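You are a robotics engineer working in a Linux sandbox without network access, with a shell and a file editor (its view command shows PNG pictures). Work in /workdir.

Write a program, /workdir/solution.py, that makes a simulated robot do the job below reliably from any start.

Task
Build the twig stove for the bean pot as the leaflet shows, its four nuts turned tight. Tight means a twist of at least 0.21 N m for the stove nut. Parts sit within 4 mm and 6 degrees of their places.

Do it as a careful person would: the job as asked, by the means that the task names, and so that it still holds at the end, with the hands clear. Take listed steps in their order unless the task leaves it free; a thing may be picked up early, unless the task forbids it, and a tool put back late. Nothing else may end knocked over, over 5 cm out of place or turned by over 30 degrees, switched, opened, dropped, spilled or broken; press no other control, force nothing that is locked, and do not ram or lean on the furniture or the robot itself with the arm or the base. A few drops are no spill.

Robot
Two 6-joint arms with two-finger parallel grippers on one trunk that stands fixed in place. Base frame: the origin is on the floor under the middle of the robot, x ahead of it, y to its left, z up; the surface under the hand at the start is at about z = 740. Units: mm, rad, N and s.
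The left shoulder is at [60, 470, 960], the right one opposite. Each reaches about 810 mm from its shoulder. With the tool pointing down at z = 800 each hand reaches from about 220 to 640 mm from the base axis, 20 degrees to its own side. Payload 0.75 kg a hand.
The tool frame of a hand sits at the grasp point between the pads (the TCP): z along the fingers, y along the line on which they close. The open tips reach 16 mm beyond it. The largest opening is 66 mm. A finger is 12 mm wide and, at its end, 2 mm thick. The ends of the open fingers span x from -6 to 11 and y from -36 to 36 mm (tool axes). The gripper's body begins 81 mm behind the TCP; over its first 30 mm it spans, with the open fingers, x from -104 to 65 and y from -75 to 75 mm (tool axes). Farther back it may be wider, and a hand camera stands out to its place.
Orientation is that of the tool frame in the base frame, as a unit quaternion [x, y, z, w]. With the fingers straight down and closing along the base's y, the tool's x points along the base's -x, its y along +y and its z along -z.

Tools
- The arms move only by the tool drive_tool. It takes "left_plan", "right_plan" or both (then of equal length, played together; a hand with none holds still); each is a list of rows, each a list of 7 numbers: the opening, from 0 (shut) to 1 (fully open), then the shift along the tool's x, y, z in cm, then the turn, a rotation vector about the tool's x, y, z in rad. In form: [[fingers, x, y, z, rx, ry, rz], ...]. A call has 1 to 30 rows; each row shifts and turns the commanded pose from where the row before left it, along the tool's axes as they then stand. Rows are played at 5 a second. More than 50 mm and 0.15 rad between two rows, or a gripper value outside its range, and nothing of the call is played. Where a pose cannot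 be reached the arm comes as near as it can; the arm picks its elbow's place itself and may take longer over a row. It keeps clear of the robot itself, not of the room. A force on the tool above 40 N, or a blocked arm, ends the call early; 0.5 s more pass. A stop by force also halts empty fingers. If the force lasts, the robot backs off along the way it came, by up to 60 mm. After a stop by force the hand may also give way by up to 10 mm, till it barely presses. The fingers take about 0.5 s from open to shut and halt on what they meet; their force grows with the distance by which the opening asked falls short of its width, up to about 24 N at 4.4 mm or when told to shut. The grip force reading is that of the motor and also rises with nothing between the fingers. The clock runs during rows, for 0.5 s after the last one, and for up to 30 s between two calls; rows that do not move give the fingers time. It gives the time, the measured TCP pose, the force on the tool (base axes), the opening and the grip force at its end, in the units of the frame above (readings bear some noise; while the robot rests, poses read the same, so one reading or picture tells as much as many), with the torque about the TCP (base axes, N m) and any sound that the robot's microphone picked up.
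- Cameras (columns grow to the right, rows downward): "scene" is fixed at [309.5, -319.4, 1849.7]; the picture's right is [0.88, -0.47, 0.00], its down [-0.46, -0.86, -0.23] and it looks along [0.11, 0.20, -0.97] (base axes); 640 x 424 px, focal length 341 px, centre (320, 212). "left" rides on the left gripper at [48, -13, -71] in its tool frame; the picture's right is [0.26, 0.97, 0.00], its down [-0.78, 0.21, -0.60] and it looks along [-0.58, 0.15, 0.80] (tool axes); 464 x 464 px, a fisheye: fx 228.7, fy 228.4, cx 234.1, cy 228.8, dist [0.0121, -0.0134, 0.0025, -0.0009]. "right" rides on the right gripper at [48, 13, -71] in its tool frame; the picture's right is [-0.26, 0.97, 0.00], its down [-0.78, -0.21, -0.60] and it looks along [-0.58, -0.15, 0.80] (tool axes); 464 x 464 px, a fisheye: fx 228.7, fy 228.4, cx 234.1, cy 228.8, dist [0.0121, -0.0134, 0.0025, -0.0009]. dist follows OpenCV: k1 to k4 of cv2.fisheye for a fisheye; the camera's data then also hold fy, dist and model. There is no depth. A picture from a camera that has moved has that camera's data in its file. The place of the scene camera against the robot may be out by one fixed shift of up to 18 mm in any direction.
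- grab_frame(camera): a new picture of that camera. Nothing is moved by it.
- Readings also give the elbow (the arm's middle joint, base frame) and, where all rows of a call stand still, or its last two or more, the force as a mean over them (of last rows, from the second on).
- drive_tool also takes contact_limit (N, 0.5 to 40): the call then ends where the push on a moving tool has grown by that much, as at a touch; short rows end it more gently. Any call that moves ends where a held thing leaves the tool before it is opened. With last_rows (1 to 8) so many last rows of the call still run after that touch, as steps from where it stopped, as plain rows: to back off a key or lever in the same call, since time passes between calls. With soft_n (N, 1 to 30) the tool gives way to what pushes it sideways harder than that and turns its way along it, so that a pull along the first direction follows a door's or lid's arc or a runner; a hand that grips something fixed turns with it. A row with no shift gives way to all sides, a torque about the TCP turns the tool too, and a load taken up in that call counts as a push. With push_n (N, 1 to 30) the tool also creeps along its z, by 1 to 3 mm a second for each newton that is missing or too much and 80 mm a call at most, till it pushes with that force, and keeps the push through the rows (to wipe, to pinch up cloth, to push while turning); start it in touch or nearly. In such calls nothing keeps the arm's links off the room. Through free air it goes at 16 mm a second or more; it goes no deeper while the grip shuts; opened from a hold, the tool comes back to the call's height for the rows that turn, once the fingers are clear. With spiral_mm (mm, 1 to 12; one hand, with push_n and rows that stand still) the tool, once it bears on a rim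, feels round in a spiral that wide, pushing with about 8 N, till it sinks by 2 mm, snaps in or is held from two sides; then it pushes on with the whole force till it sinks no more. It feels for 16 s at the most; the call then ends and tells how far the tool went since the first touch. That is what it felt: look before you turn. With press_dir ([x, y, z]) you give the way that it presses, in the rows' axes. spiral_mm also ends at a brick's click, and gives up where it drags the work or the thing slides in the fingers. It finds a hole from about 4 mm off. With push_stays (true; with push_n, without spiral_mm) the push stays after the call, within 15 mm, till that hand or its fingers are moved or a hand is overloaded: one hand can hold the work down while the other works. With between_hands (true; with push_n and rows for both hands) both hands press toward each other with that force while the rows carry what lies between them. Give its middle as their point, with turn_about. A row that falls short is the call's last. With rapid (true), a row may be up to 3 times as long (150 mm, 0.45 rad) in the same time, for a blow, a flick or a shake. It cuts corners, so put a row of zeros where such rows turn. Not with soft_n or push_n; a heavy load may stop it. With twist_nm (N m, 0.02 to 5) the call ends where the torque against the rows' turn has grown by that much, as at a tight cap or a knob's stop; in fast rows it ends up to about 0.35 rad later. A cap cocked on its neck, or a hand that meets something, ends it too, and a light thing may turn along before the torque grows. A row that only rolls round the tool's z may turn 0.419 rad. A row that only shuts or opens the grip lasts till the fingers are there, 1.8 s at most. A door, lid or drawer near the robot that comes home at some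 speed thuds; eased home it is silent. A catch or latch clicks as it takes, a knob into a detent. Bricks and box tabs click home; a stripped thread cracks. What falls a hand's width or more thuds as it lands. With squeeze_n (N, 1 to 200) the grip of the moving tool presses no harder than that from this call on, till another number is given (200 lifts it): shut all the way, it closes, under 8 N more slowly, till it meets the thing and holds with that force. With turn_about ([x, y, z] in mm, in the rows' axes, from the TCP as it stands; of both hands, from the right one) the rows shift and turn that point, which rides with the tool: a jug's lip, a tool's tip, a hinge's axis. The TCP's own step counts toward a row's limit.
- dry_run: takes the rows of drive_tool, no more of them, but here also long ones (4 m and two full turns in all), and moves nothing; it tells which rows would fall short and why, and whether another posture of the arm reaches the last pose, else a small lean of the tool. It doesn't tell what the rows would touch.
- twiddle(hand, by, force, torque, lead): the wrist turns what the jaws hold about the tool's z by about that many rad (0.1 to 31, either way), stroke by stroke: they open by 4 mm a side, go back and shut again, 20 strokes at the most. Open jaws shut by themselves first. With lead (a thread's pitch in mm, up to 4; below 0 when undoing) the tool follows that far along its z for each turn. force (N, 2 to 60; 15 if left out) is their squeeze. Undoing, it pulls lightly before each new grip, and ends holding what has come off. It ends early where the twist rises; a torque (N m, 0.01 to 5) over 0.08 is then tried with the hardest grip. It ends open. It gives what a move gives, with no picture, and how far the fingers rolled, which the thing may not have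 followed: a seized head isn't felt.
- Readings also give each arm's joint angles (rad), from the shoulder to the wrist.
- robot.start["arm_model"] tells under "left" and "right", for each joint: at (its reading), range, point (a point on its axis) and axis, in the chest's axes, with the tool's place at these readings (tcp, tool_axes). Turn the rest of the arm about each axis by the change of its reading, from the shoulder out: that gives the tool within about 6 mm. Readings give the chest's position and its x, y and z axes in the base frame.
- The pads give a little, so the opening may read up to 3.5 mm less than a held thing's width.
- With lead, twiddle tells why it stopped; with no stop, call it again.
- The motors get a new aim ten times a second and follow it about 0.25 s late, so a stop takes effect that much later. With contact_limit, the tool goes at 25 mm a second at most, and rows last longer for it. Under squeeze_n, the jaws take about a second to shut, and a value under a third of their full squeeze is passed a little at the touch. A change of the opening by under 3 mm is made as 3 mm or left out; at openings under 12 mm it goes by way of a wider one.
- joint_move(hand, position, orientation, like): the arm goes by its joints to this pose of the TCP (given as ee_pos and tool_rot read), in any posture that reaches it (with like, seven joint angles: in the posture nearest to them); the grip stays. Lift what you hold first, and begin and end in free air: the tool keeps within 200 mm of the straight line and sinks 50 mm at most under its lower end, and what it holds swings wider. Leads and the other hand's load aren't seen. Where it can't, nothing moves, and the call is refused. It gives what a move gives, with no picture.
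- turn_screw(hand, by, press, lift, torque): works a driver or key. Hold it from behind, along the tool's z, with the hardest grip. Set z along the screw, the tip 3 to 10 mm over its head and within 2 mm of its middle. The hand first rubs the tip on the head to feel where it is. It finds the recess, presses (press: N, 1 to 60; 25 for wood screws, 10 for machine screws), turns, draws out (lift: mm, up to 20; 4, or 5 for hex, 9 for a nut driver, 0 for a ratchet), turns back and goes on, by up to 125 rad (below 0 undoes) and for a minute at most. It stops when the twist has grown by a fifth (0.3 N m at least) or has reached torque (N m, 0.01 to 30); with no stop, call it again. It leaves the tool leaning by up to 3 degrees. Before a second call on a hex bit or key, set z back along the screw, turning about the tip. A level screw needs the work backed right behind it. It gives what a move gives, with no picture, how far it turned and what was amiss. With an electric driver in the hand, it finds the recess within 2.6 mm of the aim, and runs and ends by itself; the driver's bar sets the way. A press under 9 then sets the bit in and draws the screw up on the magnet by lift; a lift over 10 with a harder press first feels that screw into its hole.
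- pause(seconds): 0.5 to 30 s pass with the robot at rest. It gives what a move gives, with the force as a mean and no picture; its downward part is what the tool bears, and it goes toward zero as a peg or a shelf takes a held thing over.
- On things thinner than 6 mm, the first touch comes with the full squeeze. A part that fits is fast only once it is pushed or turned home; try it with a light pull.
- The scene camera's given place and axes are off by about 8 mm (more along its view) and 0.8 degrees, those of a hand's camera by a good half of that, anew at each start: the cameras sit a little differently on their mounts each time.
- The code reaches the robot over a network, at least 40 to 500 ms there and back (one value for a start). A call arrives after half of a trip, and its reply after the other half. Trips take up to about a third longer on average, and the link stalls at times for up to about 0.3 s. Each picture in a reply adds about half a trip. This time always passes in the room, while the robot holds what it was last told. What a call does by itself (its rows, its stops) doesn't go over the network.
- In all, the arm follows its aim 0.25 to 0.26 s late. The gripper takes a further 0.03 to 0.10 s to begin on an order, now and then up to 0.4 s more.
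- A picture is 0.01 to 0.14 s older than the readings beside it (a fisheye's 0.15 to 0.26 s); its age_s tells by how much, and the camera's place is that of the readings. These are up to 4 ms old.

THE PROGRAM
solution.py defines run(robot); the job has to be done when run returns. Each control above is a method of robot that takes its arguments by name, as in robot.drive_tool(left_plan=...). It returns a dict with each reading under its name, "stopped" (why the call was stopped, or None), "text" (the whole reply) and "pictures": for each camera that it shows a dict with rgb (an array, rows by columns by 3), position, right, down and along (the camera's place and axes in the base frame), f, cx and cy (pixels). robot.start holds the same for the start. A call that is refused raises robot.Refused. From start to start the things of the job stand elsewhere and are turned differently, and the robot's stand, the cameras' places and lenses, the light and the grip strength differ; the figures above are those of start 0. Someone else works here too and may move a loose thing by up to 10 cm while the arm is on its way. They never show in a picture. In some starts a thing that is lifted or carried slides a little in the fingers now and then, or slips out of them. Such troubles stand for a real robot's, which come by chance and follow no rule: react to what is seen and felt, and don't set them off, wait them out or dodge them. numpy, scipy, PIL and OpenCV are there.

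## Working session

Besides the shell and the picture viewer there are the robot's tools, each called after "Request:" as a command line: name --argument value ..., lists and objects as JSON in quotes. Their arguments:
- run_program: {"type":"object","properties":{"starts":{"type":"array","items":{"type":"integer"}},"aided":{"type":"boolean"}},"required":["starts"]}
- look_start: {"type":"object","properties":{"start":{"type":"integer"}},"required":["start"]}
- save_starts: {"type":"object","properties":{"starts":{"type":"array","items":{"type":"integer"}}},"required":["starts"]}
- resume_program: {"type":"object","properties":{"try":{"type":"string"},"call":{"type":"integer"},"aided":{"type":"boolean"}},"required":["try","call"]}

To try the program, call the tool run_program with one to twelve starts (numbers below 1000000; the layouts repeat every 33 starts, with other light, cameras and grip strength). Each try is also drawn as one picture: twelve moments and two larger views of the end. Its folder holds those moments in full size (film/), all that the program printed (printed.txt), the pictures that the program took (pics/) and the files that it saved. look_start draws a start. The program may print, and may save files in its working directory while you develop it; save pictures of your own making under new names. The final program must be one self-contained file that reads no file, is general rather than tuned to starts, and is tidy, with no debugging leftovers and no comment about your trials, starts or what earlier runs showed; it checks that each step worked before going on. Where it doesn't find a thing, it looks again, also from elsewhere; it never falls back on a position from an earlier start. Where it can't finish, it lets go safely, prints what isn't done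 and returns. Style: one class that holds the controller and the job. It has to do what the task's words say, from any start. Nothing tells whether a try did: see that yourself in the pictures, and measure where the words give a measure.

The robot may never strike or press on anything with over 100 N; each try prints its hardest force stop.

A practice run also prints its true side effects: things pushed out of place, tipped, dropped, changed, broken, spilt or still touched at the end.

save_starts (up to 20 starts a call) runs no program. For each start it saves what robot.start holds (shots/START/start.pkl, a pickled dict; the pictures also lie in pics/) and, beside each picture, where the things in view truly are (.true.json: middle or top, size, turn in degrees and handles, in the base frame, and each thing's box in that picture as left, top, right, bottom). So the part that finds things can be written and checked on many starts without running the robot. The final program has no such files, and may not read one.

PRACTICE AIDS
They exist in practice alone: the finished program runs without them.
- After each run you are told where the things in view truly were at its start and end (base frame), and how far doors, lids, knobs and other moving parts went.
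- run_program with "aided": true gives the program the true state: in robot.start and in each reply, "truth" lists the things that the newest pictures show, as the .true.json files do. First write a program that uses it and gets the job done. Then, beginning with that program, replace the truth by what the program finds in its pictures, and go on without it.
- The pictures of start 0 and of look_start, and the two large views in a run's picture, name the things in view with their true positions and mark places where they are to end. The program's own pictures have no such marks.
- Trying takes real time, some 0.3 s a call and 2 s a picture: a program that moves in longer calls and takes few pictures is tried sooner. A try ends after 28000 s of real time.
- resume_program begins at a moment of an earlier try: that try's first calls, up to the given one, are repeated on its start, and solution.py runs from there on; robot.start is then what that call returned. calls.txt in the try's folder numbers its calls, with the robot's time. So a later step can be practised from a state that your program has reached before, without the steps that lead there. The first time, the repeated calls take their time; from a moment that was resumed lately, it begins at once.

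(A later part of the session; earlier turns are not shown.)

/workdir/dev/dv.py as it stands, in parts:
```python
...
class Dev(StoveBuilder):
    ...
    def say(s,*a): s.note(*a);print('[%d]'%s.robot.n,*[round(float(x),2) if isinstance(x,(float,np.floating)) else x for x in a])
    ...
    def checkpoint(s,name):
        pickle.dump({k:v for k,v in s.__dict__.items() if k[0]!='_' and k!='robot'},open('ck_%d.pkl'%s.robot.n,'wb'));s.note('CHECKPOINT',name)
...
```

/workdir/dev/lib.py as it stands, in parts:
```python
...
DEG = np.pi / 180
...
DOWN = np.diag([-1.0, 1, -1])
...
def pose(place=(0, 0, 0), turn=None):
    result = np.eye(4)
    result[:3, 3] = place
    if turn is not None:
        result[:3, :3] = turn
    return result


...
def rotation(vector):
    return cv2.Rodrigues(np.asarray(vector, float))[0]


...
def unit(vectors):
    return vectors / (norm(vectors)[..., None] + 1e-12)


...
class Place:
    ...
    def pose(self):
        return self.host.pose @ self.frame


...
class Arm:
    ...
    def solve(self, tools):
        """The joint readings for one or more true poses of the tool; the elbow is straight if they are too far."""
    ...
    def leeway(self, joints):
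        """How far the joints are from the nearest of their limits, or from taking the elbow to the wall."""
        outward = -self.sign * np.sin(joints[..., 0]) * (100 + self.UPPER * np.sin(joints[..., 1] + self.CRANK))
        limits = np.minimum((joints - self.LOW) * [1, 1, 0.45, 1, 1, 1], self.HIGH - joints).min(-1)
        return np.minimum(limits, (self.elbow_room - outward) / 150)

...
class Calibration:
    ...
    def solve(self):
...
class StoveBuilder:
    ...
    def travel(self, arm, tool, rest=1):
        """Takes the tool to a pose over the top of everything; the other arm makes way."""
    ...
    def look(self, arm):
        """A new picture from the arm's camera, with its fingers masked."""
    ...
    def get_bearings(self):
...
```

```bash
cd /workdir/dev; cat src/e_arm.py src/f_calib.py
```

```text
# -------------------------------------------------------------------------------------- arms

class Hand:
    """The gripper at a given opening, in the tool frame."""

    EDGES = [((8.52, 0.97, 19.14), (19.09, 24.47, -34.31), 40), ((-0.9, 0.02, 17.08), (-24.04, 6.25, -48.32), 40),
             ((9.31, 0.04, 16.88), (-0.9, 0.02, 17.08), 8), ((9.31, 0.04, 16.88), (19.18, 6.14, -37.4), 20),
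             ((2.65, 1.92, -0.66), (-15.69, 6.91, -52.02), 25), ((2.65, 1.92, -0.66), (10.57, 5.89, -40.8), 20)]
    SCREWS = [(12.45, 8.07, -61.2), (0.57, 7.9, -61.22), (-11.19, 7.68, -61.25)]
    TIP = np.array([(9.3, 0, 17), (9.3, 2, 17), (-1, 0, 17), (-1, 2, 17)])
    KNEE = np.array([(19.5, 6, -38), (19.5, 25.5, -37), (-21, 5.5, -38), (-21, 25.5, -37)])
    ROOT = np.array([(x, y, z) for x in (-26, 19.5) for y in (6.5, 26.5) for z in (-50, -80)])
    BULGE = np.array([(18 + 11 * np.cos(angle), y, -48.5 + 11 * np.sin(angle))
                      for angle in np.linspace(-2, 2, 11) for y in (6.3, 26.5)])

    def __init__(self, opening):
        self.opening = opening

    def both(self, points):
        return [(points + Y * self.opening / 2) * [1, side, 1] for side in SIDES]

    def outline(self, eye):
        """The edges of the fingers that show to the hand's own camera."""
        points, runs = [], []
        for start, end, count in self.EDGES:
            points.append(start + np.linspace(0.04, 0.9, count)[:, None] * np.subtract(end, start))
            runs.append(np.tile(np.subtract(end, start) / count, (count, 1)))
        outward = np.array([rotation(Y * index * np.pi / 4)[0] for index in range(8)])
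        for screw in self.SCREWS:
            points.append(screw + 0.9 * outward)
            runs.append(np.cross(Y, outward))
        runs = np.vstack(runs)
        return np.vstack(self.both(np.vstack(points))), np.vstack([runs * [1, side, 1] for side in SIDES])

    def hides(self, points, eye):
        return np.zeros(len(points), bool)

    def pieces(self):
        """Corners of convex pieces that cover the fingers."""
        pieces = (np.vstack([self.TIP, self.KNEE]), np.vstack([self.KNEE, self.ROOT]), self.BULGE)
        return [finger for piece in pieces for finger in self.both(piece)]

    def fingers(self):
        """The fingers as a stack of boxes."""
        layers = [self.TIP + share * (self.KNEE - self.TIP) for share in (0, 0.1, 0.2, 0.35, 0.5, 0.75, 1)]
        pieces = [np.vstack(pair) for pair in zip(layers, layers[1:] + [np.vstack([self.ROOT, self.BULGE])])]
        return Shape([np.c_[finger.min(0), finger.max(0)] for piece in pieces for finger in self.both(piece)])

    def balls(self):
        """Balls (x, y, z, radius) that cover the fingers, the gripper's body and the wrist."""
        balls = []
        for share in (0, 0.07, 0.15, 0.25, 0.38, 0.54, 0.74, 1):
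            corners = self.TIP + share * (self.KNEE - self.TIP)
            radius = (corners[1, 1] - corners[0, 1]) / 2
            row = np.linspace(corners[:2].mean(0) - 0.7 * radius * X, corners[2:].mean(0) + 0.7 * radius * X, 3)
            balls += [(*centre, radius) for centre in np.vstack(self.both(row - Z))]
        balls += [(*centre, 16) for centre in np.vstack(self.both(np.array([(-14, 16, -58), (16, 16, -54)])))]
        balls += [(x, y, -96, 18) for x in (-16, 16) for y in np.linspace(-62, 62, 7)]
        balls += [(52, y, -78, 17) for y in (-14, 14)] + [(30, 0, -96, 22)]
        balls += [(x, y, z, 24) for x, z in ((-50, -115), (-84, -106), (-90, -130)) for y in (-8, 8)]
        balls += [(0, y, z, 38) for y in (-22, 22) for z in (-125, -165, -200)]
        return np.array(balls)


class Arm:
    """One arm: its geometry, what has been learnt of its errors, and its latest readings.

    The six joints are waist, shoulder, elbow, forearm roll, wrist pitch and wrist roll.
    """

    UPPER, CRANK, FORE, HAND = 305.85, 0.19595, 300.0, 199.8
    LOW = np.array([-2.4, -0.21, 0.36, -2.9, 0.3, -2.95])
    HIGH = np.array([2.4, 1.19, 2.8, 2.9, 2.16, 2.95])
    MOUNT = pose((48.3, 12.9, -70.6), Rotation.from_matrix(
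        [[-0.25668, -0.77553, -0.57677], [0.9665, -0.20576, -0.15345], [0.00033, -0.59684, 0.80236]]).as_matrix())
    LINK = Shape(rods=[(0, 0, 45, -40, 300)])
    ERROR_SPREAD = np.array([0.02, 0.03, 0.03, 0.04, 0.04, 0.08, 0.015, 0.015, 0.015, 0.015])

    def __init__(self, side):
        self.side = side
        self.sign = 1 if side == "right" else -1
        self.signs = np.array([self.sign, 1, 1, self.sign, 1, self.sign])
        self.shoulder = np.array([60, -470 * self.sign, 960.0])
        self.mount = np.diag([1, self.sign, 1, 1]) @ self.MOUNT @ np.diag([self.sign, 1, 1, 1])
        self.errors = np.zeros(10)
        self.joints = self.command = np.zeros(6)
        self.way, self.lead = np.zeros(6), np.zeros(6)
        self.width = self.opening = 66.0
        self.force, self.twist = np.zeros(3), 0.0
        self.load = self.hold = None
        self.home, self.parked = pose((355, -455 * self.sign, 965), DOWN), True
        self.elbow_room = np.inf

    def links(self, joints):
        """The frames of the six joints and of the tool, by the drawings."""
        frame, frames = pose(self.shoulder), []
        reaches = (0, 0, self.UPPER, self.FORE, 0, 0)
        for axis, reach, angle in zip((Z, Y, Y, Z, Y, Z), reaches, joints + self.CRANK * np.array([0, 1, -1, 0, 0, 0])):
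            frame = frame @ pose(Z * reach, rotation(axis * angle))
            frames.append(frame)
        return frames + [frame @ pose(Z * self.HAND)]

    def jacobian(self, joints, point=(0, 0, 0)):
        """How a point of the tool shifts, and the tool turns, with each joint."""
        *frames, tool = self.links(joints)
        axes = np.array([frame[:3, column] for frame, column in zip(frames, (2, 1, 1, 2, 1, 2))])
        return np.hstack([np.cross(axes, carry(tool, point) - np.array(frames)[:, :3, 3]), axes]).T

    def burden(self, joints):
        """Roughly how hard the arm's weight turns each joint, in parts of the most that it can."""
        _, shoulder, elbow, roll, pitch, _ = joints.T
        level, steep = np.sin(shoulder + elbow), np.cos(shoulder + elbow)
        on_elbow = level + 0.3 * (steep * np.sin(pitch) * np.cos(roll) + level * np.cos(pitch))
        return np.array([0 * level, 0.8 * np.sin(shoulder + self.CRANK) + 0.5 * on_elbow, on_elbow,
                         -level * np.sin(pitch) * np.sin(roll),
                         level * np.cos(pitch) * np.cos(roll) + steep * np.sin(pitch), 0 * level]).T

    def bend(self, joints):
        """By how much the joints truly stand beyond their readings."""
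        return self.errors[:6] + np.r_[0, self.errors[6:], 0] * self.burden(joints)

    def tool_at(self, joints):
        return self.links(joints + self.bend(joints))[-1]

    @property
    def tool(self):
        return self.tool_at(self.joints)

    def tools_at(self, path):
        return np.array([self.tool_at(joints) for joints in path])

    def bulk(self):
        """The arm and its hand as things that can be in the way."""
        _, upper, fore, *_, tool = self.links(self.joints + self.bend(self.joints))
        return [Thing(self.LINK, upper), Thing(self.LINK, fore), Thing(GRIPPER, tool),
                Thing(Hand(self.width).fingers(), tool)]

    def balls(self):
        """Balls in the tool's frame that cover the hand and what it holds."""
        balls = Hand(max(self.width, self.opening)).balls()
        if self.load:
            balls = np.vstack([balls, self.load.shape.balls @ self.hold.T + np.r_[self.hold[:3, 3], 0]])
        return balls

    def solve(self, tools):
        """The joint readings for one or more true poses of the tool; the elbow is straight if they are too far."""
        wrist = tools[..., :3, 3] - self.HAND * tools[..., :3, 2] - self.shoulder
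        cosine = np.clip((norm(wrist) ** 2 - self.UPPER ** 2 - self.FORE ** 2) / (2 * self.UPPER * self.FORE), -1, 1)
        waist, elbow = np.arctan2(wrist[..., 1], wrist[..., 0]), np.arccos(cosine)
        shoulder = (np.arctan2(norm(wrist[..., :2]), wrist[..., 2])
                    - np.arctan2(self.FORE * np.sin(elbow), self.UPPER + self.FORE * cosine))
        rest = Rotation.from_euler("zy", -np.stack([waist, shoulder + elbow], -1)).as_matrix() @ tools[..., :3, :3]
        true = np.stack([waist, shoulder - self.CRANK, elbow + self.CRANK, np.arctan2(rest[..., 1, 2], rest[..., 0, 2]),
                         np.arccos(np.clip(rest[..., 2, 2], -1, 1)), np.arctan2(rest[..., 2, 1], -rest[..., 2, 0])], -1)
        return true - self.bend(true - self.bend(true))

    def rise(self, joints, height):
        """The joints' way straight up to this height, as nearly as the arm reaches."""
        tool = self.tool_at(joints)
        climb = height - tool[2, 3]
        if climb < 1:
            return [joints]
        path = self.solve(np.array([raised(tool, step) for step in np.linspace(0, climb, int(climb / 20) + 2)[1:]]))
        return [joints, *np.clip(path, self.LOW + 0.04, self.HIGH - 0.04)]

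    def leeway(self, joints):
        """How far the joints are from the nearest of their limits, or from taking the elbow to the wall."""
        outward = -self.sign * np.sin(joints[..., 0]) * (100 + self.UPPER * np.sin(joints[..., 1] + self.CRANK))
        limits = np.minimum((joints - self.LOW) * [1, 1, 0.45, 1, 1, 1], self.HIGH - joints).min(-1)
        return np.minimum(limits, (self.elbow_room - outward) / 150)

    def sag(self, joints):
        return -np.array([0, 0.02, 0.007, 0.005, 0.005, 0]) * self.burden(joints)

    def slack(self, joints):
        """How far each joint's command has to run ahead to overcome its friction."""
        return (np.array([2.5, 5, 4, 3, 4, 1.5]) + np.array([0, 10, 4, 2, 2, 0]) * np.abs(self.burden(joints))) / 1000

    def read(self, reply):
        """Takes in the readings; the tool's position is read more finely than the joints."""
        joints = np.delete(reply[f"{self.side}_joint angles"], 2) * self.signs
        miss = reply[f"{self.side}_ee_pos"] - self.links(joints)[-1][:3, 3]
        joints = joints + np.linalg.pinv(self.jacobian(joints)[:3]) @ miss
        moved = np.abs(joints - self.joints) > 0.0015
        most = 1.5 * self.slack(joints) + np.abs(self.sag(joints))
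        self.way = np.where(moved, np.sign(joints - self.joints), self.way)
        self.lead = np.where(moved, np.clip(self.command - joints - self.sag(joints), -most, most), self.lead)
        self.joints, self.width = joints, reply[f"{self.side}_width"]
        self.force = np.array(reply[f"{self.side}_ft_force"])
        self.twist = self.tool[:3, 2] @ reply[f"{self.side}_torque"]
        if self.load:
            self.load.pose = self.tool @ self.hold

    def commands(self, path):
        """The commands that take the joints along the path against their sag and friction."""
        lead, last, result = self.command - self.joints - self.sag(self.joints), self.joints, []
        for joints in path:
            way = np.sign(joints - last) * (np.abs(joints - last) > 0.0007)
            needed = self.lead + 0.85 * (way * self.slack(joints) - self.way * self.slack(self.joints))
            lead = np.where(way * needed > way * lead, needed, lead)
            last = np.where(way, joints, last)
            result.append(joints + self.sag(joints) + lead)
        return result


class Calibration:
    """Finds the arms' errors and the poses of large things together, from pictures of those things."""

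    def __init__(self, arms, things, spreads, common):
        """The things' poses are guessed, each with a covariance of its own and all with a common one."""
        self.arms, self.things, self.sightings = arms, things, []
        self.guesses = [thing.pose for thing in things]
        shared = np.vstack([adjoint(inverse(guess)) for guess in self.guesses])
        self.spread = block_diag(np.diag(np.tile(Arm.ERROR_SPREAD, 2) ** 2),
                                 block_diag(*spreads) + shared @ common @ shared.T)
        self.firmness = np.linalg.inv(self.spread)

    def expect(self, picture, thing):
        """How the thing's pose in the picture goes with the unknowns, and how much it scatters besides."""
        arm = picture.arm
        tool = arm.tool_at(picture.joints)
        picture.frame = tool @ arm.mount
        motion = arm.jacobian(picture.joints + arm.bend(picture.joints), carry(inverse(tool), thing.pose[:3, 3]))
        motion = -np.kron(np.eye(2), thing.pose[:3, :3].T) @ motion
        slope = np.zeros((6, len(self.spread)))
        first, second = 10 * self.arms.index(arm), 20 + 6 * self.things.index(thing)
        slope[:, first:first + 10] = np.hstack([motion, (motion * arm.burden(picture.joints))[:, 1:5]])
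        slope[:, second:second + 6] = np.eye(6)
        return slope, doubt(0.7, 0.17, inverse(thing.pose) @ picture.frame)

    def seek(self, picture, thing, others):
        slope, scatter = self.expect(picture, thing)
        spread = slope @ self.spread @ slope.T + 4 * scatter
        return Fit([picture], thing.shape, thing.pose, spread, [other for other in others if other is not thing]).best()

    def learn(self, picture, thing, match):
        """Takes in a match, if it is a clear one."""
        if match.share > 0.33 and match.length > 450:
            blur = 4 * np.linalg.inv(match.information + 1e-4 * np.eye(6))
            self.sightings.append((picture, thing, inverse(picture.frame) @ match.pose, blur))
            self.solve()
            self.solve()

    def solve(self):
        state = np.concatenate([arm.errors for arm in self.arms] + [
            to_change(inverse(guess) @ thing.pose) for thing, guess in zip(self.things, self.guesses)])
        information, pull = self.firmness.copy(), -self.firmness @ state
        self.misses = []
        for picture, thing, seen, blur in self.sightings:
            slope, scatter = self.expect(picture, thing)
            miss, weight = to_change(inverse(thing.pose) @ picture.frame @ seen), np.linalg.inv(blur + scatter)
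            self.misses.append(miss @ weight @ miss)
            if len(self.misses) < len(self.sightings):
                weight /= 1 + (self.misses[-1] / 25) ** 2
            information += slope.T @ weight @ slope
            pull += slope.T @ weight @ miss
        self.spread = np.linalg.inv(information)
        change = self.spread @ pull
        for arm, part in zip(self.arms, change[:20].reshape(2, 10)):
            arm.errors = arm.errors + part
        for thing, part in zip(self.things, change[20:].reshape(-1, 6)):
            thing.pose = thing.pose @ from_change(part)
```

```bash
cd /workdir/dev; cat src/g_robot.py src/h_plan.py; cat dv.py an.py pk.py q18.py
```

```text
# --------------------------------------------------------------------------------- the robot

VIEW_TURNS = np.array([rotation(lean * DEG * spin[:3, 0]) @ roll[:3, :3] @ DOWN
                       for lean, count in ((0, 1), (15, 8), (30, 8)) for spin in spins(count) for roll in spins(18)])
SURVEY = {"left": [(20, 30), (-60, 0), (80, 150), (60, 380), (-100, 420), (-140, 260), (-140, 90)],
          "right": [(20, -30), (-70, 0), (150, -130), (165, -290), (110, -430), (-80, -440), (-20, -260),
                    (-150, -300), (-150, -100)]}


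class Setback(Exception):
    """A step did not work out and has to be tried afresh."""


class StoveBuilder:
    """The robot's controller and the job."""

    def __init__(self, robot):
        self.robot = robot
        self.left, self.right = self.arms = Arm("left"), Arm("right")
        self.fixtures = [Thing(TABLE_TOP, pose()), Thing(STAND, pose())]
        self.board = self.base = None
        self.parts = []
        self.random = np.random.default_rng(0)
        self.read(robot.start)

    def things(self, *but):
        """All that is known to stand about, but for these things and for what the hands hold."""
        left_out = [*but, self.left.load, self.right.load]
        return [thing for thing in self.fixtures + self.parts if thing not in left_out]

    def other(self, arm):
        return self.left if arm is self.right else self.right

    # ---- moving

    def read(self, reply):
        for arm in self.arms:
            arm.read(reply)
        return reply

    def swing(self, arm, joints):
        """Moves by the joints, after which the arm's command is known exactly."""
        arm.command = joints + arm.sag(joints)
        tool = arm.links(arm.command)[-1]
        self.read(self.robot.joint_move(
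            hand=arm.side, position=tool[:3, 3].tolist(), orientation=Rotation.from_matrix(tool[:3, :3]).as_quat().tolist(),
            like=np.insert(arm.command * arm.signs, 2, 0).tolist()))

    def play(self, arm, commands, rest=0, **options):
        """Plays a list of joint commands, then `rest` rows that stand still."""
        commands = list(np.clip(list(commands) + [commands[-1]] * rest, arm.LOW, arm.HIGH))
        for first in range(0, len(commands), 30):
            tools = [arm.links(command)[-1] for command in [arm.command] + commands[first:first + 30]]
            rows = [[float(arm.opening / 66), *(to_change(inverse(before) @ after) / [10, 10, 10, 1, 1, 1]).tolist()]
                    for before, after in zip(tools, tools[1:])]
            reply = self.robot.drive_tool(**{f"{arm.side}_plan": rows}, **options)
            arm.command = commands[first:first + 30][-1]
            self.read(reply)
            if reply["stopped"] or "out of reach" in reply["text"]:
                arm.command = arm.joints
                raise Setback(reply["stopped"] or "a pose was out of reach")

    @staticmethod
    def pace(arm, corners, stride):
        """Joint readings along a path with these corners, up to `stride` mm apart, with gentle ends."""
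        fine = np.vstack([np.linspace(a, b, 8, endpoint=False) for a, b in zip(corners, corners[1:])] + [corners[-1]])
        tools = np.array([arm.links(joints)[-1] for joints in fine])
        shifts = norm(np.diff(tools[:, :3, 3], axis=0))
        turns = norm(np.diff(tools[:, :3, :3], axis=0).reshape(-1, 9)) / 2 ** 0.5
        lengths = np.r_[0, np.cumsum(np.max([shifts, 350 * turns, 200 * np.abs(np.diff(fine, axis=0)).max(1)], 0) + 1e-9)]
        count = int(np.ceil(lengths[-1] / stride))
        steps = np.r_[0.3, 0.7, np.ones(count - 1), 0.7, 0.3] if count > 1 else np.ones(1)
        marks = np.cumsum(steps) / steps.sum() * lengths[-1]
        return np.array([np.interp(marks, lengths, column) for column in fine.T]).T

    def slide(self, arm, goal, stride=12, rest=0, **options):
        """Moves the tool along a straight line."""
        corners = arm.solve(between(arm.tool, goal, np.linspace(0, 1, 6)))
        if (arm.leeway(corners[1:]) < -0.08).any():
            raise Setback("a straight move would leave the arm's reach")
        self.play(arm, arm.commands(self.pace(arm, corners, stride)), rest, **options)

    def settle(self, arm, goal, point=(0, 0, 0), within=(0.5, 0.5, 1.5), turn=1.2 * DEG, tries=6):
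        """Corrects the tool's pose till the given point of it is close to its goal."""
        for _ in range(tries):
            miss = carry(goal, point) - carry(arm.tool, point)
            twist = rotation_vector(goal @ inverse(arm.tool))
            self.note('settle', miss, twist / DEG) #DEV
            if norm(miss / within) < 1 and norm(twist) < turn:
                break
            if norm(miss) > 6 or norm(twist) > 2 * DEG:
                self.slide(arm, goal)
                continue
            weights = np.array([1, 1, 0.6, 80, 80, 80])
            slope = arm.jacobian(arm.joints, point) * weights[:, None]
            reluctance = np.diag([20, 70, 30, 20, 20, 10]) ** 2
            change = np.linalg.solve(slope.T @ slope + reluctance, slope.T @ (np.r_[miss, twist] * weights))
            self.play(arm, arm.commands([arm.joints + change]))

    def set_fingers(self, arm, opening, **options):
        arm.opening = opening
        self.play(arm, [arm.command], **options)

    def route(self, arm, goal, things):
        """The legs up, across and down of the lowest clear way to these joint readings."""
        balls = arm.balls()
        lowest = min(arm.tool[2, 3], arm.tool_at(goal)[2, 3])
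        for height in np.arange(lowest, max(lowest + 1, 1100), 20):
            up, down = arm.rise(arm.joints, height), arm.rise(goal, height)[::-1]
            if clearance(arm.tools_at(self.pace(arm, [up[-1], down[0]], 15)), balls, things).min() > 14:
                return up, [up[-1], down[0]], down
        raise Setback("there is no clear way for the hand")

    def travel(self, arm, tool, rest=1):
        """Takes the tool to a pose over the top of everything; the other arm makes way."""
        goal, other = arm.solve(tool), self.other(arm)
        legs = self.route(arm, goal, self.things())
        path = np.vstack([self.pace(arm, leg, stride) for leg, stride in zip(legs, (30, 42, 25)) if len(leg) > 1])
        if not other.parked and tool is not arm.home and clearance(arm.tools_at(path), arm.balls(), other.bulk()).min() < 25:
            self.park(other)
        arm.parked = False
        self.play(arm, arm.commands(path), rest)

    def park(self, arm):
        if not arm.parked:
            self.travel(arm, arm.home, rest=0)
            arm.parked = True

    # ---- seeing

    def grab(self, camera):
        return Picture(self.robot.grab_frame(camera=camera)["pictures"][camera])

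    def look(self, arm):
        """A new picture from the arm's camera, with its fingers masked."""
        picture = self.grab(arm.side)
        picture.arm, picture.joints, picture.frame = arm, arm.joints, arm.tool @ arm.mount
        for piece in Hand(arm.width).pieces():
            picture.cover(carry(inverse(arm.mount), piece))
        self.keep(picture) #DEV
        return picture

    def viewpoint(self, arm, target, distance, slant, screens, obstacles, shunned=(), floor=0):
        """The cost and the tool's pose of the best view of the target, at about this distance and slant.

        The view is to be from another side than the shunned points.
        """
        turns = np.tile(VIEW_TURNS, (4, 1, 1))
        stretch = np.repeat([1, 1.25, 1.6, 2.2], len(VIEW_TURNS))
        sights = turns @ arm.mount[:3, :3] @ unit(Z - 0.38 * Y)
        eyes = target - distance * stretch[:, None] * sights
        tools = poses(eyes - turns @ arm.mount[:3, 3], turns)
        joints = arm.solve(tools)
        costs = (4 * stretch + 4 * np.abs(np.arccos(-sights[:, 2]) - slant) + 0.4 * norm(joints - arm.joints)
                 + 10 * screened(eyes, target, screens) + self.random.random(len(eyes)))
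        for point in shunned:
            costs += 4 * np.exp(-(norm(sights - unit(target - point)) / 0.5) ** 2)
        order = np.argsort(costs)
        order = order[(arm.leeway(joints[order]) > 0.1) & (tools[order, 2, 3] > floor)]
        for some in np.array_split(order, len(order) // 40 + 1):
            free = some[clearance(tools[some], arm.balls(), obstacles) > 24]
            if len(free):
                return costs[free[0]], tools[free[0]]
        return np.inf, None

    def find_mount(self, arm):
        """Learns where the camera sits from how it shows the open fingers."""
        picture = Picture(self.robot.start["pictures"][arm.side])
        picture.frame = pose()
        match = Fit([picture], Hand(arm.width), inverse(arm.mount), doubt(4.5, 0.3, arm.mount)).best(8)
        arm.mount = inverse(match.pose)

    def overview(self):
        """Finds the board and the base roughly with the scene camera; the arms move if they hide them."""
        for waist in (0.0, 0.5, 0.9, 0.25):
            for arm in self.arms[::-1]:
                self.swing(arm, arm.solve(arm.home) + waist * arm.sign * np.eye(6)[0])
            scene, robot = self.grab("scene"), self.fixtures + self.left.bulk() + self.right.bulk()
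            stances = [pose(Z * BOARD_TOP, rotation(Z * angle * DEG)) for angle in range(-10, 11, 2)]
            guesses = scan([scene], LAID_BOARD, stances, grid(280, 620, -300, 200, 6), most=300)[:3]
            board = max((Fit([scene], LAID_BOARD, guess, doubt(5, (0.3, 0.3, 1.5)), robot[1:]).best()
                         for _, guess in guesses), key=merit)
            guesses = scan([scene], BASE, spins(72), carry(board.pose, grid(-130, 200, -200, 200, 6)), most=200)[:6]
            base = max((Fit([scene], BASE, guess, doubt(4, (1, 1, 3)), robot[1:]).best(2)
                        for _, guess in guesses), key=merit)
            in_view = base.length * norm(scene.eye - base.pose[:3, 3]) / scene.focal[0]
            self.note('overview', board.share, base.share, in_view) #DEV
            if min(board.share, base.share) > 0.5 and in_view > 1500:
                level = upright(board.pose, BOARD_TOP)
                self.board = Thing(BOARD, level)
                self.base = Thing(BASE, upright(level @ inverse(board.pose) @ base.pose, BOARD_TOP))
                return
        raise Setback("the board and the base were not found")

    def survey(self):
        """Pictures of all of the board and of the table around it."""
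        pictures = []
        for arm in self.arms:
            arm.opening, taken = 66, []
            for x, y in SURVEY[arm.side]:
                target = carry(self.board.pose, (x, y, 15))
                _, tool = self.viewpoint(arm, target, 255, 15 * DEG, [], self.things(), [each.eye for each in taken], 940)
                if tool is not None:
                    self.travel(arm, tool)
                    taken.append(self.look(arm))
            self.park(arm)
            pictures += taken
        return pictures

    def calibrate(self, pictures):
        """Learns the arms' errors, and the poses of the base and the board."""
        marks = [self.base, self.board, Thing(TOP, self.board.pose @ pose((60, 328, 10)))]
        spreads = [doubt(4, (1.5, 2, 1)), doubt(0.4, 0.1), doubt((3, 3, 0.4), (0.1, 0.1, 1))]
        calibration = Calibration(self.arms, marks, spreads, doubt((15, 15, 0), (0, 0, 1), self.board.pose))

        def seek(picture, mark):
            return picture, mark, calibration.seek(picture, mark, marks + [Thing(RACKED, self.board.pose)])

        for arm in self.arms:
            own = [picture for picture in pictures if picture.arm is arm]
            first = max((seek(picture, self.base) for picture in own[:3]), key=lambda sighting: sighting[2].merit)
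            calibration.learn(*first)
            for picture, mark in itertools.product(own, marks):
                if (picture, mark) != first[:2]:
                    calibration.learn(*seek(picture, mark))
        for picture in pictures:
            picture.frame = picture.arm.tool_at(picture.joints) @ picture.arm.mount
        self.say('calibrated', len(calibration.misses), np.sort(calibration.misses)[-3:].astype(int)) #DEV

    def get_bearings(self):
        for arm in self.arms:
            self.find_mount(arm)
        self.overview()
        leaflet = Thing(LEAFLET, self.board.pose @ pose((-15, -15, 0)))
        aside = min(self.board.pose[1, 3], -18)
        self.right.elbow_room = 20 - aside
        self.fixtures += [self.board, self.base, leaflet, Thing(WALL_AND_SILL, pose(Y * aside))]
        pictures = self.survey()
        self.checkpoint('surveyed') #DEV
        self.calibrate(pictures)
        leaflet.pose = self.board.pose
        return pictures

    # ---- planning

    @staticmethod
    def effort(arm, tools, opening, lift, things):
        """How awkward each of these poses of the tool is, with the way up from it; infinite if it can't be had."""
        stages = [tools, pose(Z * lift) @ tools]
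        leeway = np.min([arm.leeway(arm.solve(stage)) for stage in stages], 0)
        balls = Hand(opening).balls()
        balls[:, 3] += np.minimum(0.06 * (17 - balls[:, 2]), 7)
        gaps = np.zeros(len(tools))
        reached = leeway > 0.07
        gaps[reached] = clearance(tools[reached], balls, things, 8.0)
        reached &= gaps > 0.3
        return np.where(reached, 40 * np.maximum(0.25 - leeway, 0) ** 2 + 0.03 * (8 - gaps) ** 2, np.inf)

    def grip_efforts(self, arm, kind, frame, gape, lift, things):
        """The effort of each of the kind's grips, in each of its folds, on a part at this pose."""
        tools = frame @ kind.folds[:, None] @ kind.grips
        efforts = np.zeros(tools.shape[:2])
        for width in np.unique(kind.widths):
            some = tools[:, kind.widths == width].reshape(-1, 4, 4)
            effort = self.effort(arm, some, min(width + 2 * gape, 66), lift, things)
            efforts[:, kind.widths == width] = effort.reshape(len(tools), -1)
        return efforts + kind.strains / 2

"""development wrapper: logging, checkpoints"""
import os
os.environ['OPENBLAS_NUM_THREADS']='1'
import pickle,time,sys,traceback
import numpy as np
np.set_printoptions(precision=2,suppress=True,linewidth=200)
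from lib import *
import pk
class Tap:
    def __init__(s,robot): s._r=robot;s.start=robot.start;s.Refused=robot.Refused;s.n=0;s.last=robot.start;s.truth=robot.start.get('truth');s.f=open('replies.pkl','wb');s.data=None
    def __getattr__(s,k):
        def call(**kw):
            s.n+=1;r=getattr(s._r,k)(**kw)
            if 'left_ee_pos' in r: s.last=r
            if r.get('truth'): s.truth=r['truth']
            if k=='grab_frame': s.data=list(r['pictures'].values())[0]
            pickle.dump((s.n,k,kw,{a:b for a,b in r.items() if a!='pictures'}),s.f);s.f.flush()
            return r
        return call
def extra(r):
    return ' / '.join(l for l in r['text'].split('\n') if not l.startswith(('time:','chest','left_','right_')) and 'joints allow' not in l)
class Dev(StoveBuilder):
    def __init__(s,robot):
        s._log=open('log.txt','w');s._np=0;os.makedirs('looks',exist_ok=True);s._mv=open('moves.pkl','wb')
        super().__init__(Tap(robot))
    def note(s,*a):
        print('[%d %.0f]'%(s.robot.n,s.robot.last['time']),*[round(float(x),2) if isinstance(x,(float,np.floating)) else x for x in a],file=s._log,flush=True)
    def say(s,*a): s.note(*a);print('[%d]'%s.robot.n,*[round(float(x),2) if isinstance(x,(float,np.floating)) else x for x in a])
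    def keep(s,p):
        p.n=s.robot.n
        pickle.dump(dict(data=s.robot.data,side=p.arm.side,joints=p.joints,width=p.arm.width,errors=p.arm.errors,mount=p.arm.mount,truth=s.robot.truth),open('looks/%04d.pkl'%s.robot.n,'wb'))
    def read(s,r):
        super().read(r)
        pickle.dump((s.robot.n,[(a.command,a.joints,a.way,a.width,a.force) for a in s.arms]),s._mv);s._mv.flush()
        if s.robot.n and extra(r): s.note('TEXT',extra(r))
        return r
    def checkpoint(s,name):
        pickle.dump({k:v for k,v in s.__dict__.items() if k[0]!='_' and k!='robot'},open('ck_%d.pkl'%s.robot.n,'wb'));s.note('CHECKPOINT',name)
    def restore(s,path):
        s.__dict__.update(pickle.load(open('/workdir/runs/'+path,'rb')));s.robot.n=int(path.split('_')[-1][:-4]);s.read(s.robot.start)
"""offline analysis of Dev runs"""
from mv import *
def rdir(run): return glob.glob(f'/workdir/runs/{run:03d}_*' if isinstance(run,int) else f'/workdir/runs/{run[0]:03d}_start{run[1]}')[0]
def lookn(run): return [int(f[-8:-4]) for f in sorted(glob.glob(rdir(run)+'/looks/*.pkl'))]
def look(run,n,arms=None):
    d=pickle.load(open(rdir(run)+'/looks/%04d.pkl'%n,'rb'));p=Picture(d['data']);a=Arm(d['side']);a.errors=d['errors'];a.mount=d['mount'];a.joints=d['joints'];a.width=d['width']
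    if arms: b=arms[d['side']=='right'];a.errors=b.errors;a.mount=b.mount
    p.arm=a;p.joints=d['joints'];p.frame=a.tool@a.mount;p.n=n;p.truth=d['truth']
    for piece in Hand(d['width']).pieces(): p.cover(carry(inverse(a.mount),piece))
    return p
def stream(path):
    f=open(path,'rb');o=[]
    try:
        while 1: o.append(pickle.load(f))
    except Exception: return o
def ck(run,n=None):
    fs=sorted(glob.glob(rdir(run)+'/ck_*.pkl'),key=lambda f:int(f.split('_')[-1][:-4]))
    return pickle.load(open(fs[-1] if n is None else fs[0] if n==0 else rdir(run)+'/ck_%d.pkl'%n,'rb'))
def lab(im,t):
    im=np.ascontiguousarray(im).copy();cv2.putText(im,str(t),(4,18),0,.6,(255,255,0),2);return im
def surveys():
    o={}
    for d in sorted(glob.glob('/workdir/runs/*/ck_*.pkl')):
        r,s=d.split('/')[-2].split('_start')
        if 19<=int(r)<=23: o[int(s)]=(int(r),int(s))
    return [o[k] for k in sorted(o)]
def filepic(f):
    d=json.load(open(f[:-4]+'.json'));d['rgb']=cv2.imread(f)[...,::-1];return Picture(d)
def survey(r,pics=True):
    c=ck(r);b=StoveBuilder.__new__(StoveBuilder);b.__dict__.update(c);b.note=b.say=lambda *a:None
    for t,s in zip(b.fixtures,(TABLE_TOP,STAND,BOARD,BASE,LEAFLET,WALL_AND_SILL)): t.shape=s
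    aside=min(b.board.pose[1,3],-18)
    if len(b.fixtures)<6: b.fixtures.append(Thing(WALL_AND_SILL,pose(Y*aside)))
    for a in b.arms: a.__dict__.update({**Arm(a.side).__dict__,**{k:v for k,v in a.__dict__.items() if k!='home'}})
    b.right.elbow_room=20-aside
    return b,[look(r,n,b.arms) for n in lookn(r)] if pics else None
def truths(r):
    seen={}
    for n,k,kw,rep in stream(rdir(r)+'/replies.pkl'):
        for t in rep.get('truth') or []:
            if not any(u['name']==t['name'] and norm(np.subtract(u['centre'],t['centre']))<6 for u in seen.values()): seen[len(seen)]=t
    return list(seen.values())
"""pickle shapes and kinds by name, so that checkpoints survive edits"""
import copyreg,lib
def named(n): return getattr(lib,n)
def red(o):
    for k,v in vars(lib).items():
        if v is o: return named,(k,)
    return object.__reduce_ex__(o,2)
copyreg.pickle(lib.Shape,red);copyreg.pickle(lib.Kind,red)
from an import *
from multiprocessing import Pool
def one(r):
  out=[]
  for d in range(0,150,10):
    b,_=survey(r,0);b.parts=pickle.load(open('/tmp/parts%d.pkl'%r[1],'rb'));b.base.pose=pose(-X*d)@b.base.pose;t0=time.time()
    o='%d %d,%d'%(r[1],*b.base.pose[:2,3]);worst=0
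    for k in STEPS:
        o+=' '+k.name.split()[1][0].upper();ps=[p for p in b.parts if p.kind is k]
        E=lambda f,g,lift,p:np.array([b.grip_efforts(a,k,k.squared(f),g,lift,b.things(p)).min(0) for a in b.arms])
        for p,s in zip(ps,k.seats):
            e1=E(p.pose,k.gape,30,p);e2=E(raised(b.base.pose@s,k.fall),5,k.entry+12-k.fall,p);c=(e1+e2).min()
            f=lambda c:'%.0f'%(c*2) if c<99 else '-'
            o+=' '+(f(c) if c<99 else f(e1.min())+'/'+f(e2.min()));p.pose=b.base.pose@s
            if k is not BARS: worst=max(worst,e2.min())
    if worst<2.6: break
  out.append(o+' d=%d'%d)
  return '\n'.join(out)
if __name__=='__main__':
    for o in Pool(2).imap(one,[x for x in surveys() if len(sys.argv)<2 or x[1] in map(int,sys.argv[1:])]): print(o,flush=True)
```

View /workdir/start0/pics/000_scene.png

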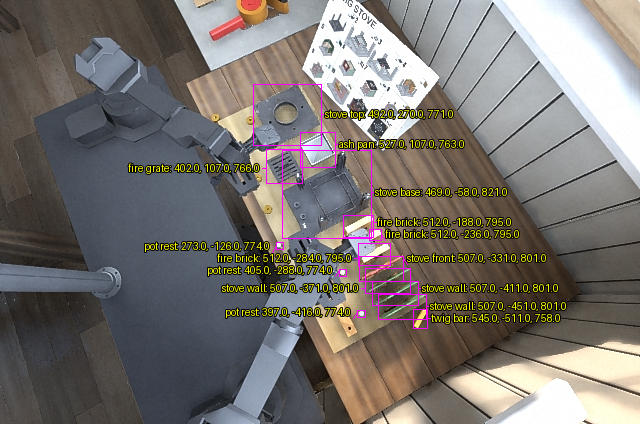

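```bash
cd /workdir; ls view | tail -50; ls runs | tail -5; cat dev/mv.py dev/common.py dev/q3.py dev/q10.py; cat solution.py
```

```text
a.png
b.png
c.png
leaflet.png
022_start61
022_start62
022_start63
022_start64
022_start65
import os
os.environ['OPENBLAS_NUM_THREADS']='1'
from common import *
from lib import *
import pk
import time,sys
COL=[(255,0,0),(0,255,0),(0,255,255),(255,0,255)]
def draw(pic,things,f=2,at=None,half=60):
    im=up(pic.rgb,f)
    for k,t in enumerate(things):
        tr=Trace(pic,t.shape,t.pose,[o for o in things if o is not t],5000)
        for u in (pic.pixels(carry(tr.back@t.pose,tr.points))+.5)*f-.5: cv2.circle(im,tuple(np.round(u*8).astype(int)),5,COL[k%4],-1,cv2.LINE_AA,3)
    if at is not None:
        u=(pic.pixels(carry(inverse(pic.frame),at))+.5)*f;im=cv2.getRectSubPix(im,(int(2*half*f),)*2,(float(int(u[0]))+.5,float(int(u[1]))+.5))
    return im
import json,pickle,numpy as np,cv2,glob
def truth(s):
    seen={}
    for c in ('scene','left','right'):
        for t in json.load(open(f'/workdir/shots/{s}/pics/000_{c}.true.json'))['things']:
            seen[(t['name'],tuple(t.get('centre',t.get('top',[]))))]=t
    return list(seen.values())
def start(s): return pickle.load(open(f'/workdir/shots/{s}/start.pkl','rb'))
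def tile(ims,cols):
    h=max(i.shape[0] for i in ims);w=max(i.shape[1] for i in ims)
    rows=(len(ims)+cols-1)//cols
    o=np.zeros((rows*h,cols*w,3),np.uint8)
    for k,i in enumerate(ims):
        o[k//cols*h:k//cols*h+i.shape[0],k%cols*w:k%cols*w+i.shape[1]]=i
    return o
def save(n,rgb): cv2.imwrite('/workdir/view/'+n,np.ascontiguousarray(rgb[...,::-1]))
def log(run):
    return pickle.load(open(glob.glob(f'/workdir/runs/{run:03d}_*/log.pkl' if isinstance(run,int) else f'/workdir/runs/{run[0]:03d}_start{run[1]}/log.pkl')[0],'rb'))
def pics(run):
    o=[]
    for n,r in log(run):
        if n=='pic':
            for c,p in r['pictures'].items(): p=dict(p);p['cam']=c;p['name']=r.get('name');p['at']=r.get('at');p['truth']=r.get('truth');o.append(p)
    return o
def up(i,f=2): return cv2.resize(i,None,fx=f,fy=f,interpolation=cv2.INTER_CUBIC)
np.set_printoptions(precision=2,suppress=True,linewidth=200)
import sys
from an import *
r=int(sys.argv[1]);ns=[int(a) for a in sys.argv[2:]] or lookn(r)
print(lookn(r))
save('a.png',tile([lab(look(r,n).rgb,n) for n in ns],4 if len(ns)>6 else 3))
from an import *
def tb(s):
    t=[t for t in truth(s) if t['name']=='stove base'][0];u=[t for t in truth(s) if t['name']=='stove top'][0]
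    return pose((*t['centre'][:2],752),rotation(Z*(t['yaw']+90)*DEG))@pose((23.5,0,0)),pose((*u['centre'][:2],762),rotation(Z*(u['yaw']+90)*DEG))
KIT=Shape([(-160,160,-425,425,-12,0),(-100,-70,-401,-115,0,16),(-27,147,241,415,10,13)]+[(37,123,y-9,y+9,0,86) for y in BRICK_RACKS]+[(8,142,y-1.5,y+1.5,0,99) for y in WALL_RACKS])
if __name__=='__main__':
  for s in range(33):
    B,T=tb(s);K=T@pose((-60,-328,-10));p=Picture(start(s)['pictures']['scene']);t=time.time()
    st=[pose(Z*752,rotation(Z*a*DEG)) for a in range(-8,9,2)]
    r=scan([p],KIT,st,grid(300,600,-280,150,6),most=300);m=Fit([p],KIT,r[0][1],doubt((5,5,5),(.3,.3,1.5))).best()
    t1=time.time()
    pl=carry(m.pose,grid(-120,160,-170,170,6));r2=scan([p],BASE,spins(72),pl,most=200)
    ms=[Fit([p],BASE,x[1],doubt((4,4,3),(1,1,3))).best(2) for x in r2[:4]];m2=max(ms,key=merit)
    print(s,round(r[0][0],2),round(m.share,2),(to_change(inverse(K)@m.pose)*[1,1,1,57,57,57]).round(),'|',[(round(float(x.share),2),round(rotation_vector(x.pose)[2]*57)) for x in ms],(to_change(inverse(B)@m2.pose)*[1,1,1,57,57,57]).round(),round(t1-t,1),round(time.time()-t1,1))
import sys
sys.path.insert(0,'/workdir/dev')
from dv import *
def run(robot):
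    b=Dev(robot);b.get_bearings();b.checkpoint('calibrated')
```

View /workdir/view/leaflet.png

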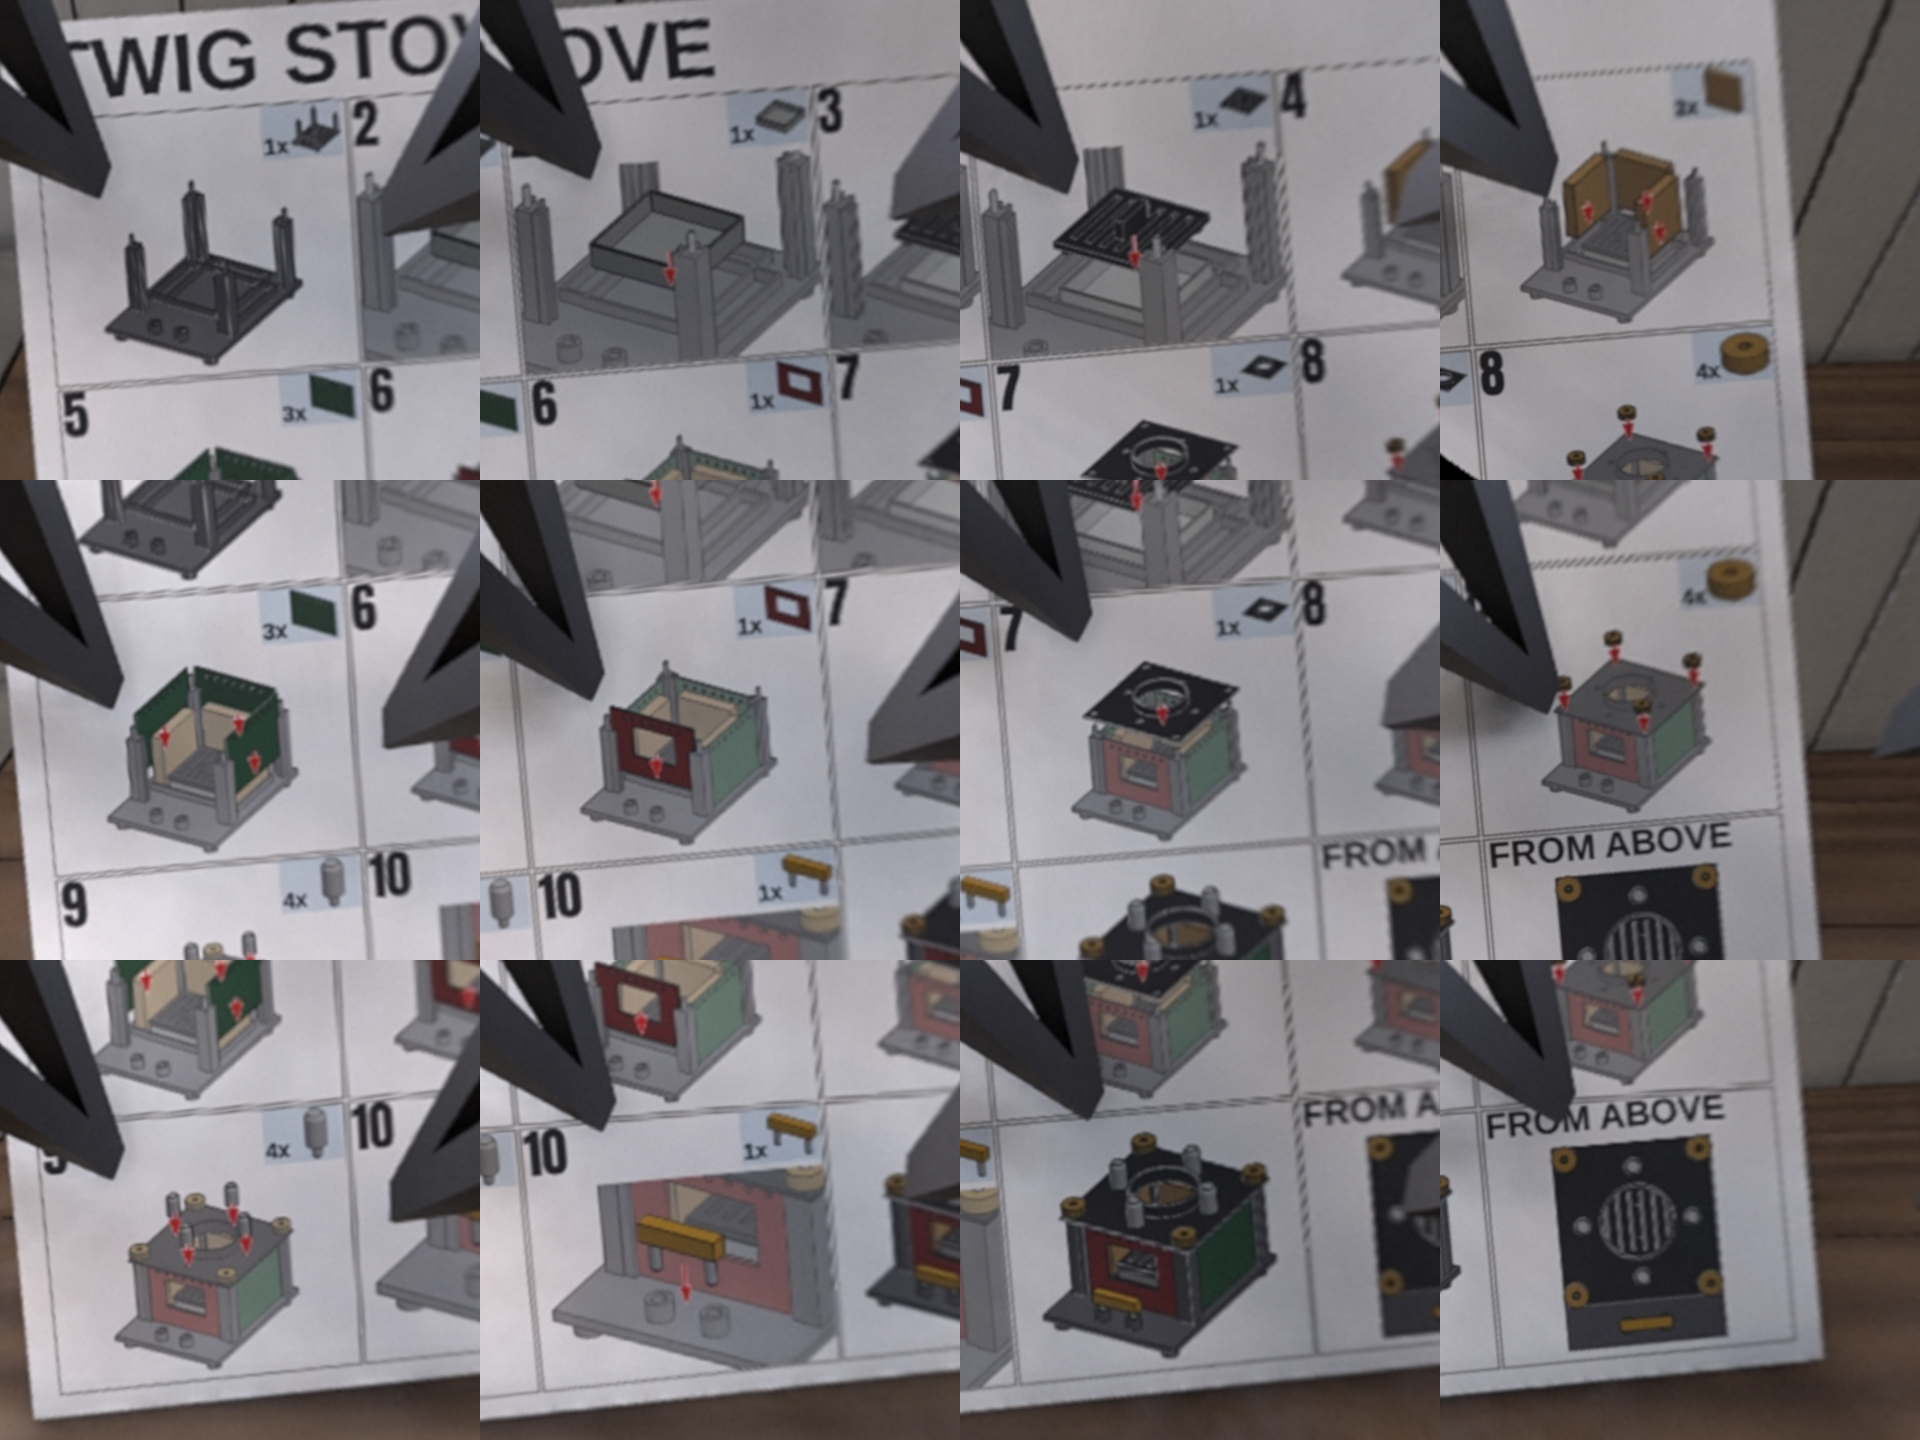

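```bash
cd /workdir; ls runs/022_start64 runs/022_start64/film | head -30; cat > solution.py <<'E'
import sys
sys.path.insert(0,'/workdir/dev')
from dv import *
def run(robot):
    b=Dev(robot);b.get_bearings();b.checkpoint('calibrated')
    L,R=b.arms
    b.travel(L,pose((380,120,980),DOWN))
    b.park=lambda a:None
    tgt=np.array([380,120,1080.])
    turn=rotation(X*50*DEG)@rotation(Z*-90*DEG)@DOWN
    best=None
    for r in (90,-90):
      for a in range(20,90,5):
        turn=rotation(X*a*DEG)@rotation(Z*r*DEG)@DOWN
        s=turn@R.mount[:3,:3]@unit(Z-0.38*Y)
        t=pose(tgt-270*s-turn@R.mount[:3,3],turn)
        if R.leeway(R.solve(t))>0.05 and (best is None or abs(s[2])<best[0]): best=(abs(s[2]),t)
    b.say(best[0],best[1][:3,3])
    b.travel(R,best[1])
    for r in (0,45,90,135,-90):
        b.travel(L,pose((380,120,980),rotation(Z*r*DEG)@DOWN));b.look(R)
        pickle.dump(L.tool,open('tool%d.pkl'%b.robot.n,'wb'))
E
```

```text
runs/022_start64:
calls.txt
ck_37.pkl
film
film.png
log.txt
looks
moves.pkl
pics
printed.txt
replies.pkl
solution.py

runs/022_start64/film:
00_0s.png
01_4s.png
02_11s.png
03_19s.png
04_28s.png
05_34s.png
06_49s.png
07_56s.png
08_63s.png
09_69s.png
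10_75s.png
11_75s.png
```

Request:
run_program --starts '[63]' --aided true

```text
start 63: the program ran to its end; ended at 121 s after 50 calls; force stops 0; side effects: none; picture: runs/023_start63/film.png
truly, at the start (base frame, mm): stove base middle [419.0, -58.0, 821.0], turned -90.0 degrees; ash pan middle [477.0, 107.0, 763.0], turned -90.0 degrees; fire grate middle [352.0, 107.0, 766.0], turned -90.0 degrees; fire brick middle [462.0, -188.0, 795.0], turned 0.0 degrees; fire brick middle [462.0, -236.0, 795.0], turned 0.0 degrees; fire brick middle [462.0, -284.0, 795.0], turned 0.0 degrees; stove wall middle [457.0, -451.0, 801.0], turned 0.0 degrees; stove wall middle [457.0, -411.0, 801.0], turned 0.0 degrees; stove wall middle [457.0, -371.0, 801.0], turned 0.0 degrees; stove front middle [457.0, -331.0, 801.0], turned 0.0 degrees; stove top middle [442.0, 270.0, 771.0], turned -90.0 degrees; pot rest middle [493.0, -489.0, 762.0], turned -40.0 degrees; pot rest middle [284.0, -75.0, 774.0], turned 91.0 degrees; pot rest middle [341.0, -499.0, 762.0], turned 109.0 degrees; twig bar middle [211.0, -402.0, 758.0], turned 89.0 degrees; stove nut middle [313.0, 391.0, 747.0], turned -115.0 degrees
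truly, at the end (base frame, mm): stove base middle [419.0, -58.0, 821.0], turned -90.0 degrees; ash pan middle [477.0, 107.0, 763.0], turned -90.0 degrees; fire grate middle [352.0, 107.0, 766.0], turned -90.0 degrees; fire brick middle [462.0, -188.0, 795.0], turned 0.0 degrees; fire brick middle [462.0, -236.0, 795.0], turned 0.0 degrees; stove wall middle [457.0, -451.0, 801.0], turned 0.0 degrees; stove wall middle [457.0, -411.0, 801.0], turned 0.0 degrees; stove wall middle [457.0, -371.0, 801.0], turned 0.0 degrees; stove front middle [457.0, -331.0, 801.0], turned 0.0 degrees; stove top middle [442.0, 270.0, 771.0], turned -90.0 degrees; pot rest middle [537.0, -180.0, 774.0], turned 152.0 degrees; pot rest middle [493.0, -489.0, 762.0], turned -40.0 degrees; pot rest middle [284.0, -75.0, 774.0], turned 91.0 degrees; pot rest middle [341.0, -499.0, 762.0], turned 109.0 degrees; stove nut middle [313.0, 391.0, 747.0], turned -115.0 degrees; stove nut middle [261.0, 144.0, 759.0], turned 77.0 degrees
[37] calibrated 40 [4 4 6]
[38] 0.0 [ 375.74  -71.93 1107.49]
```

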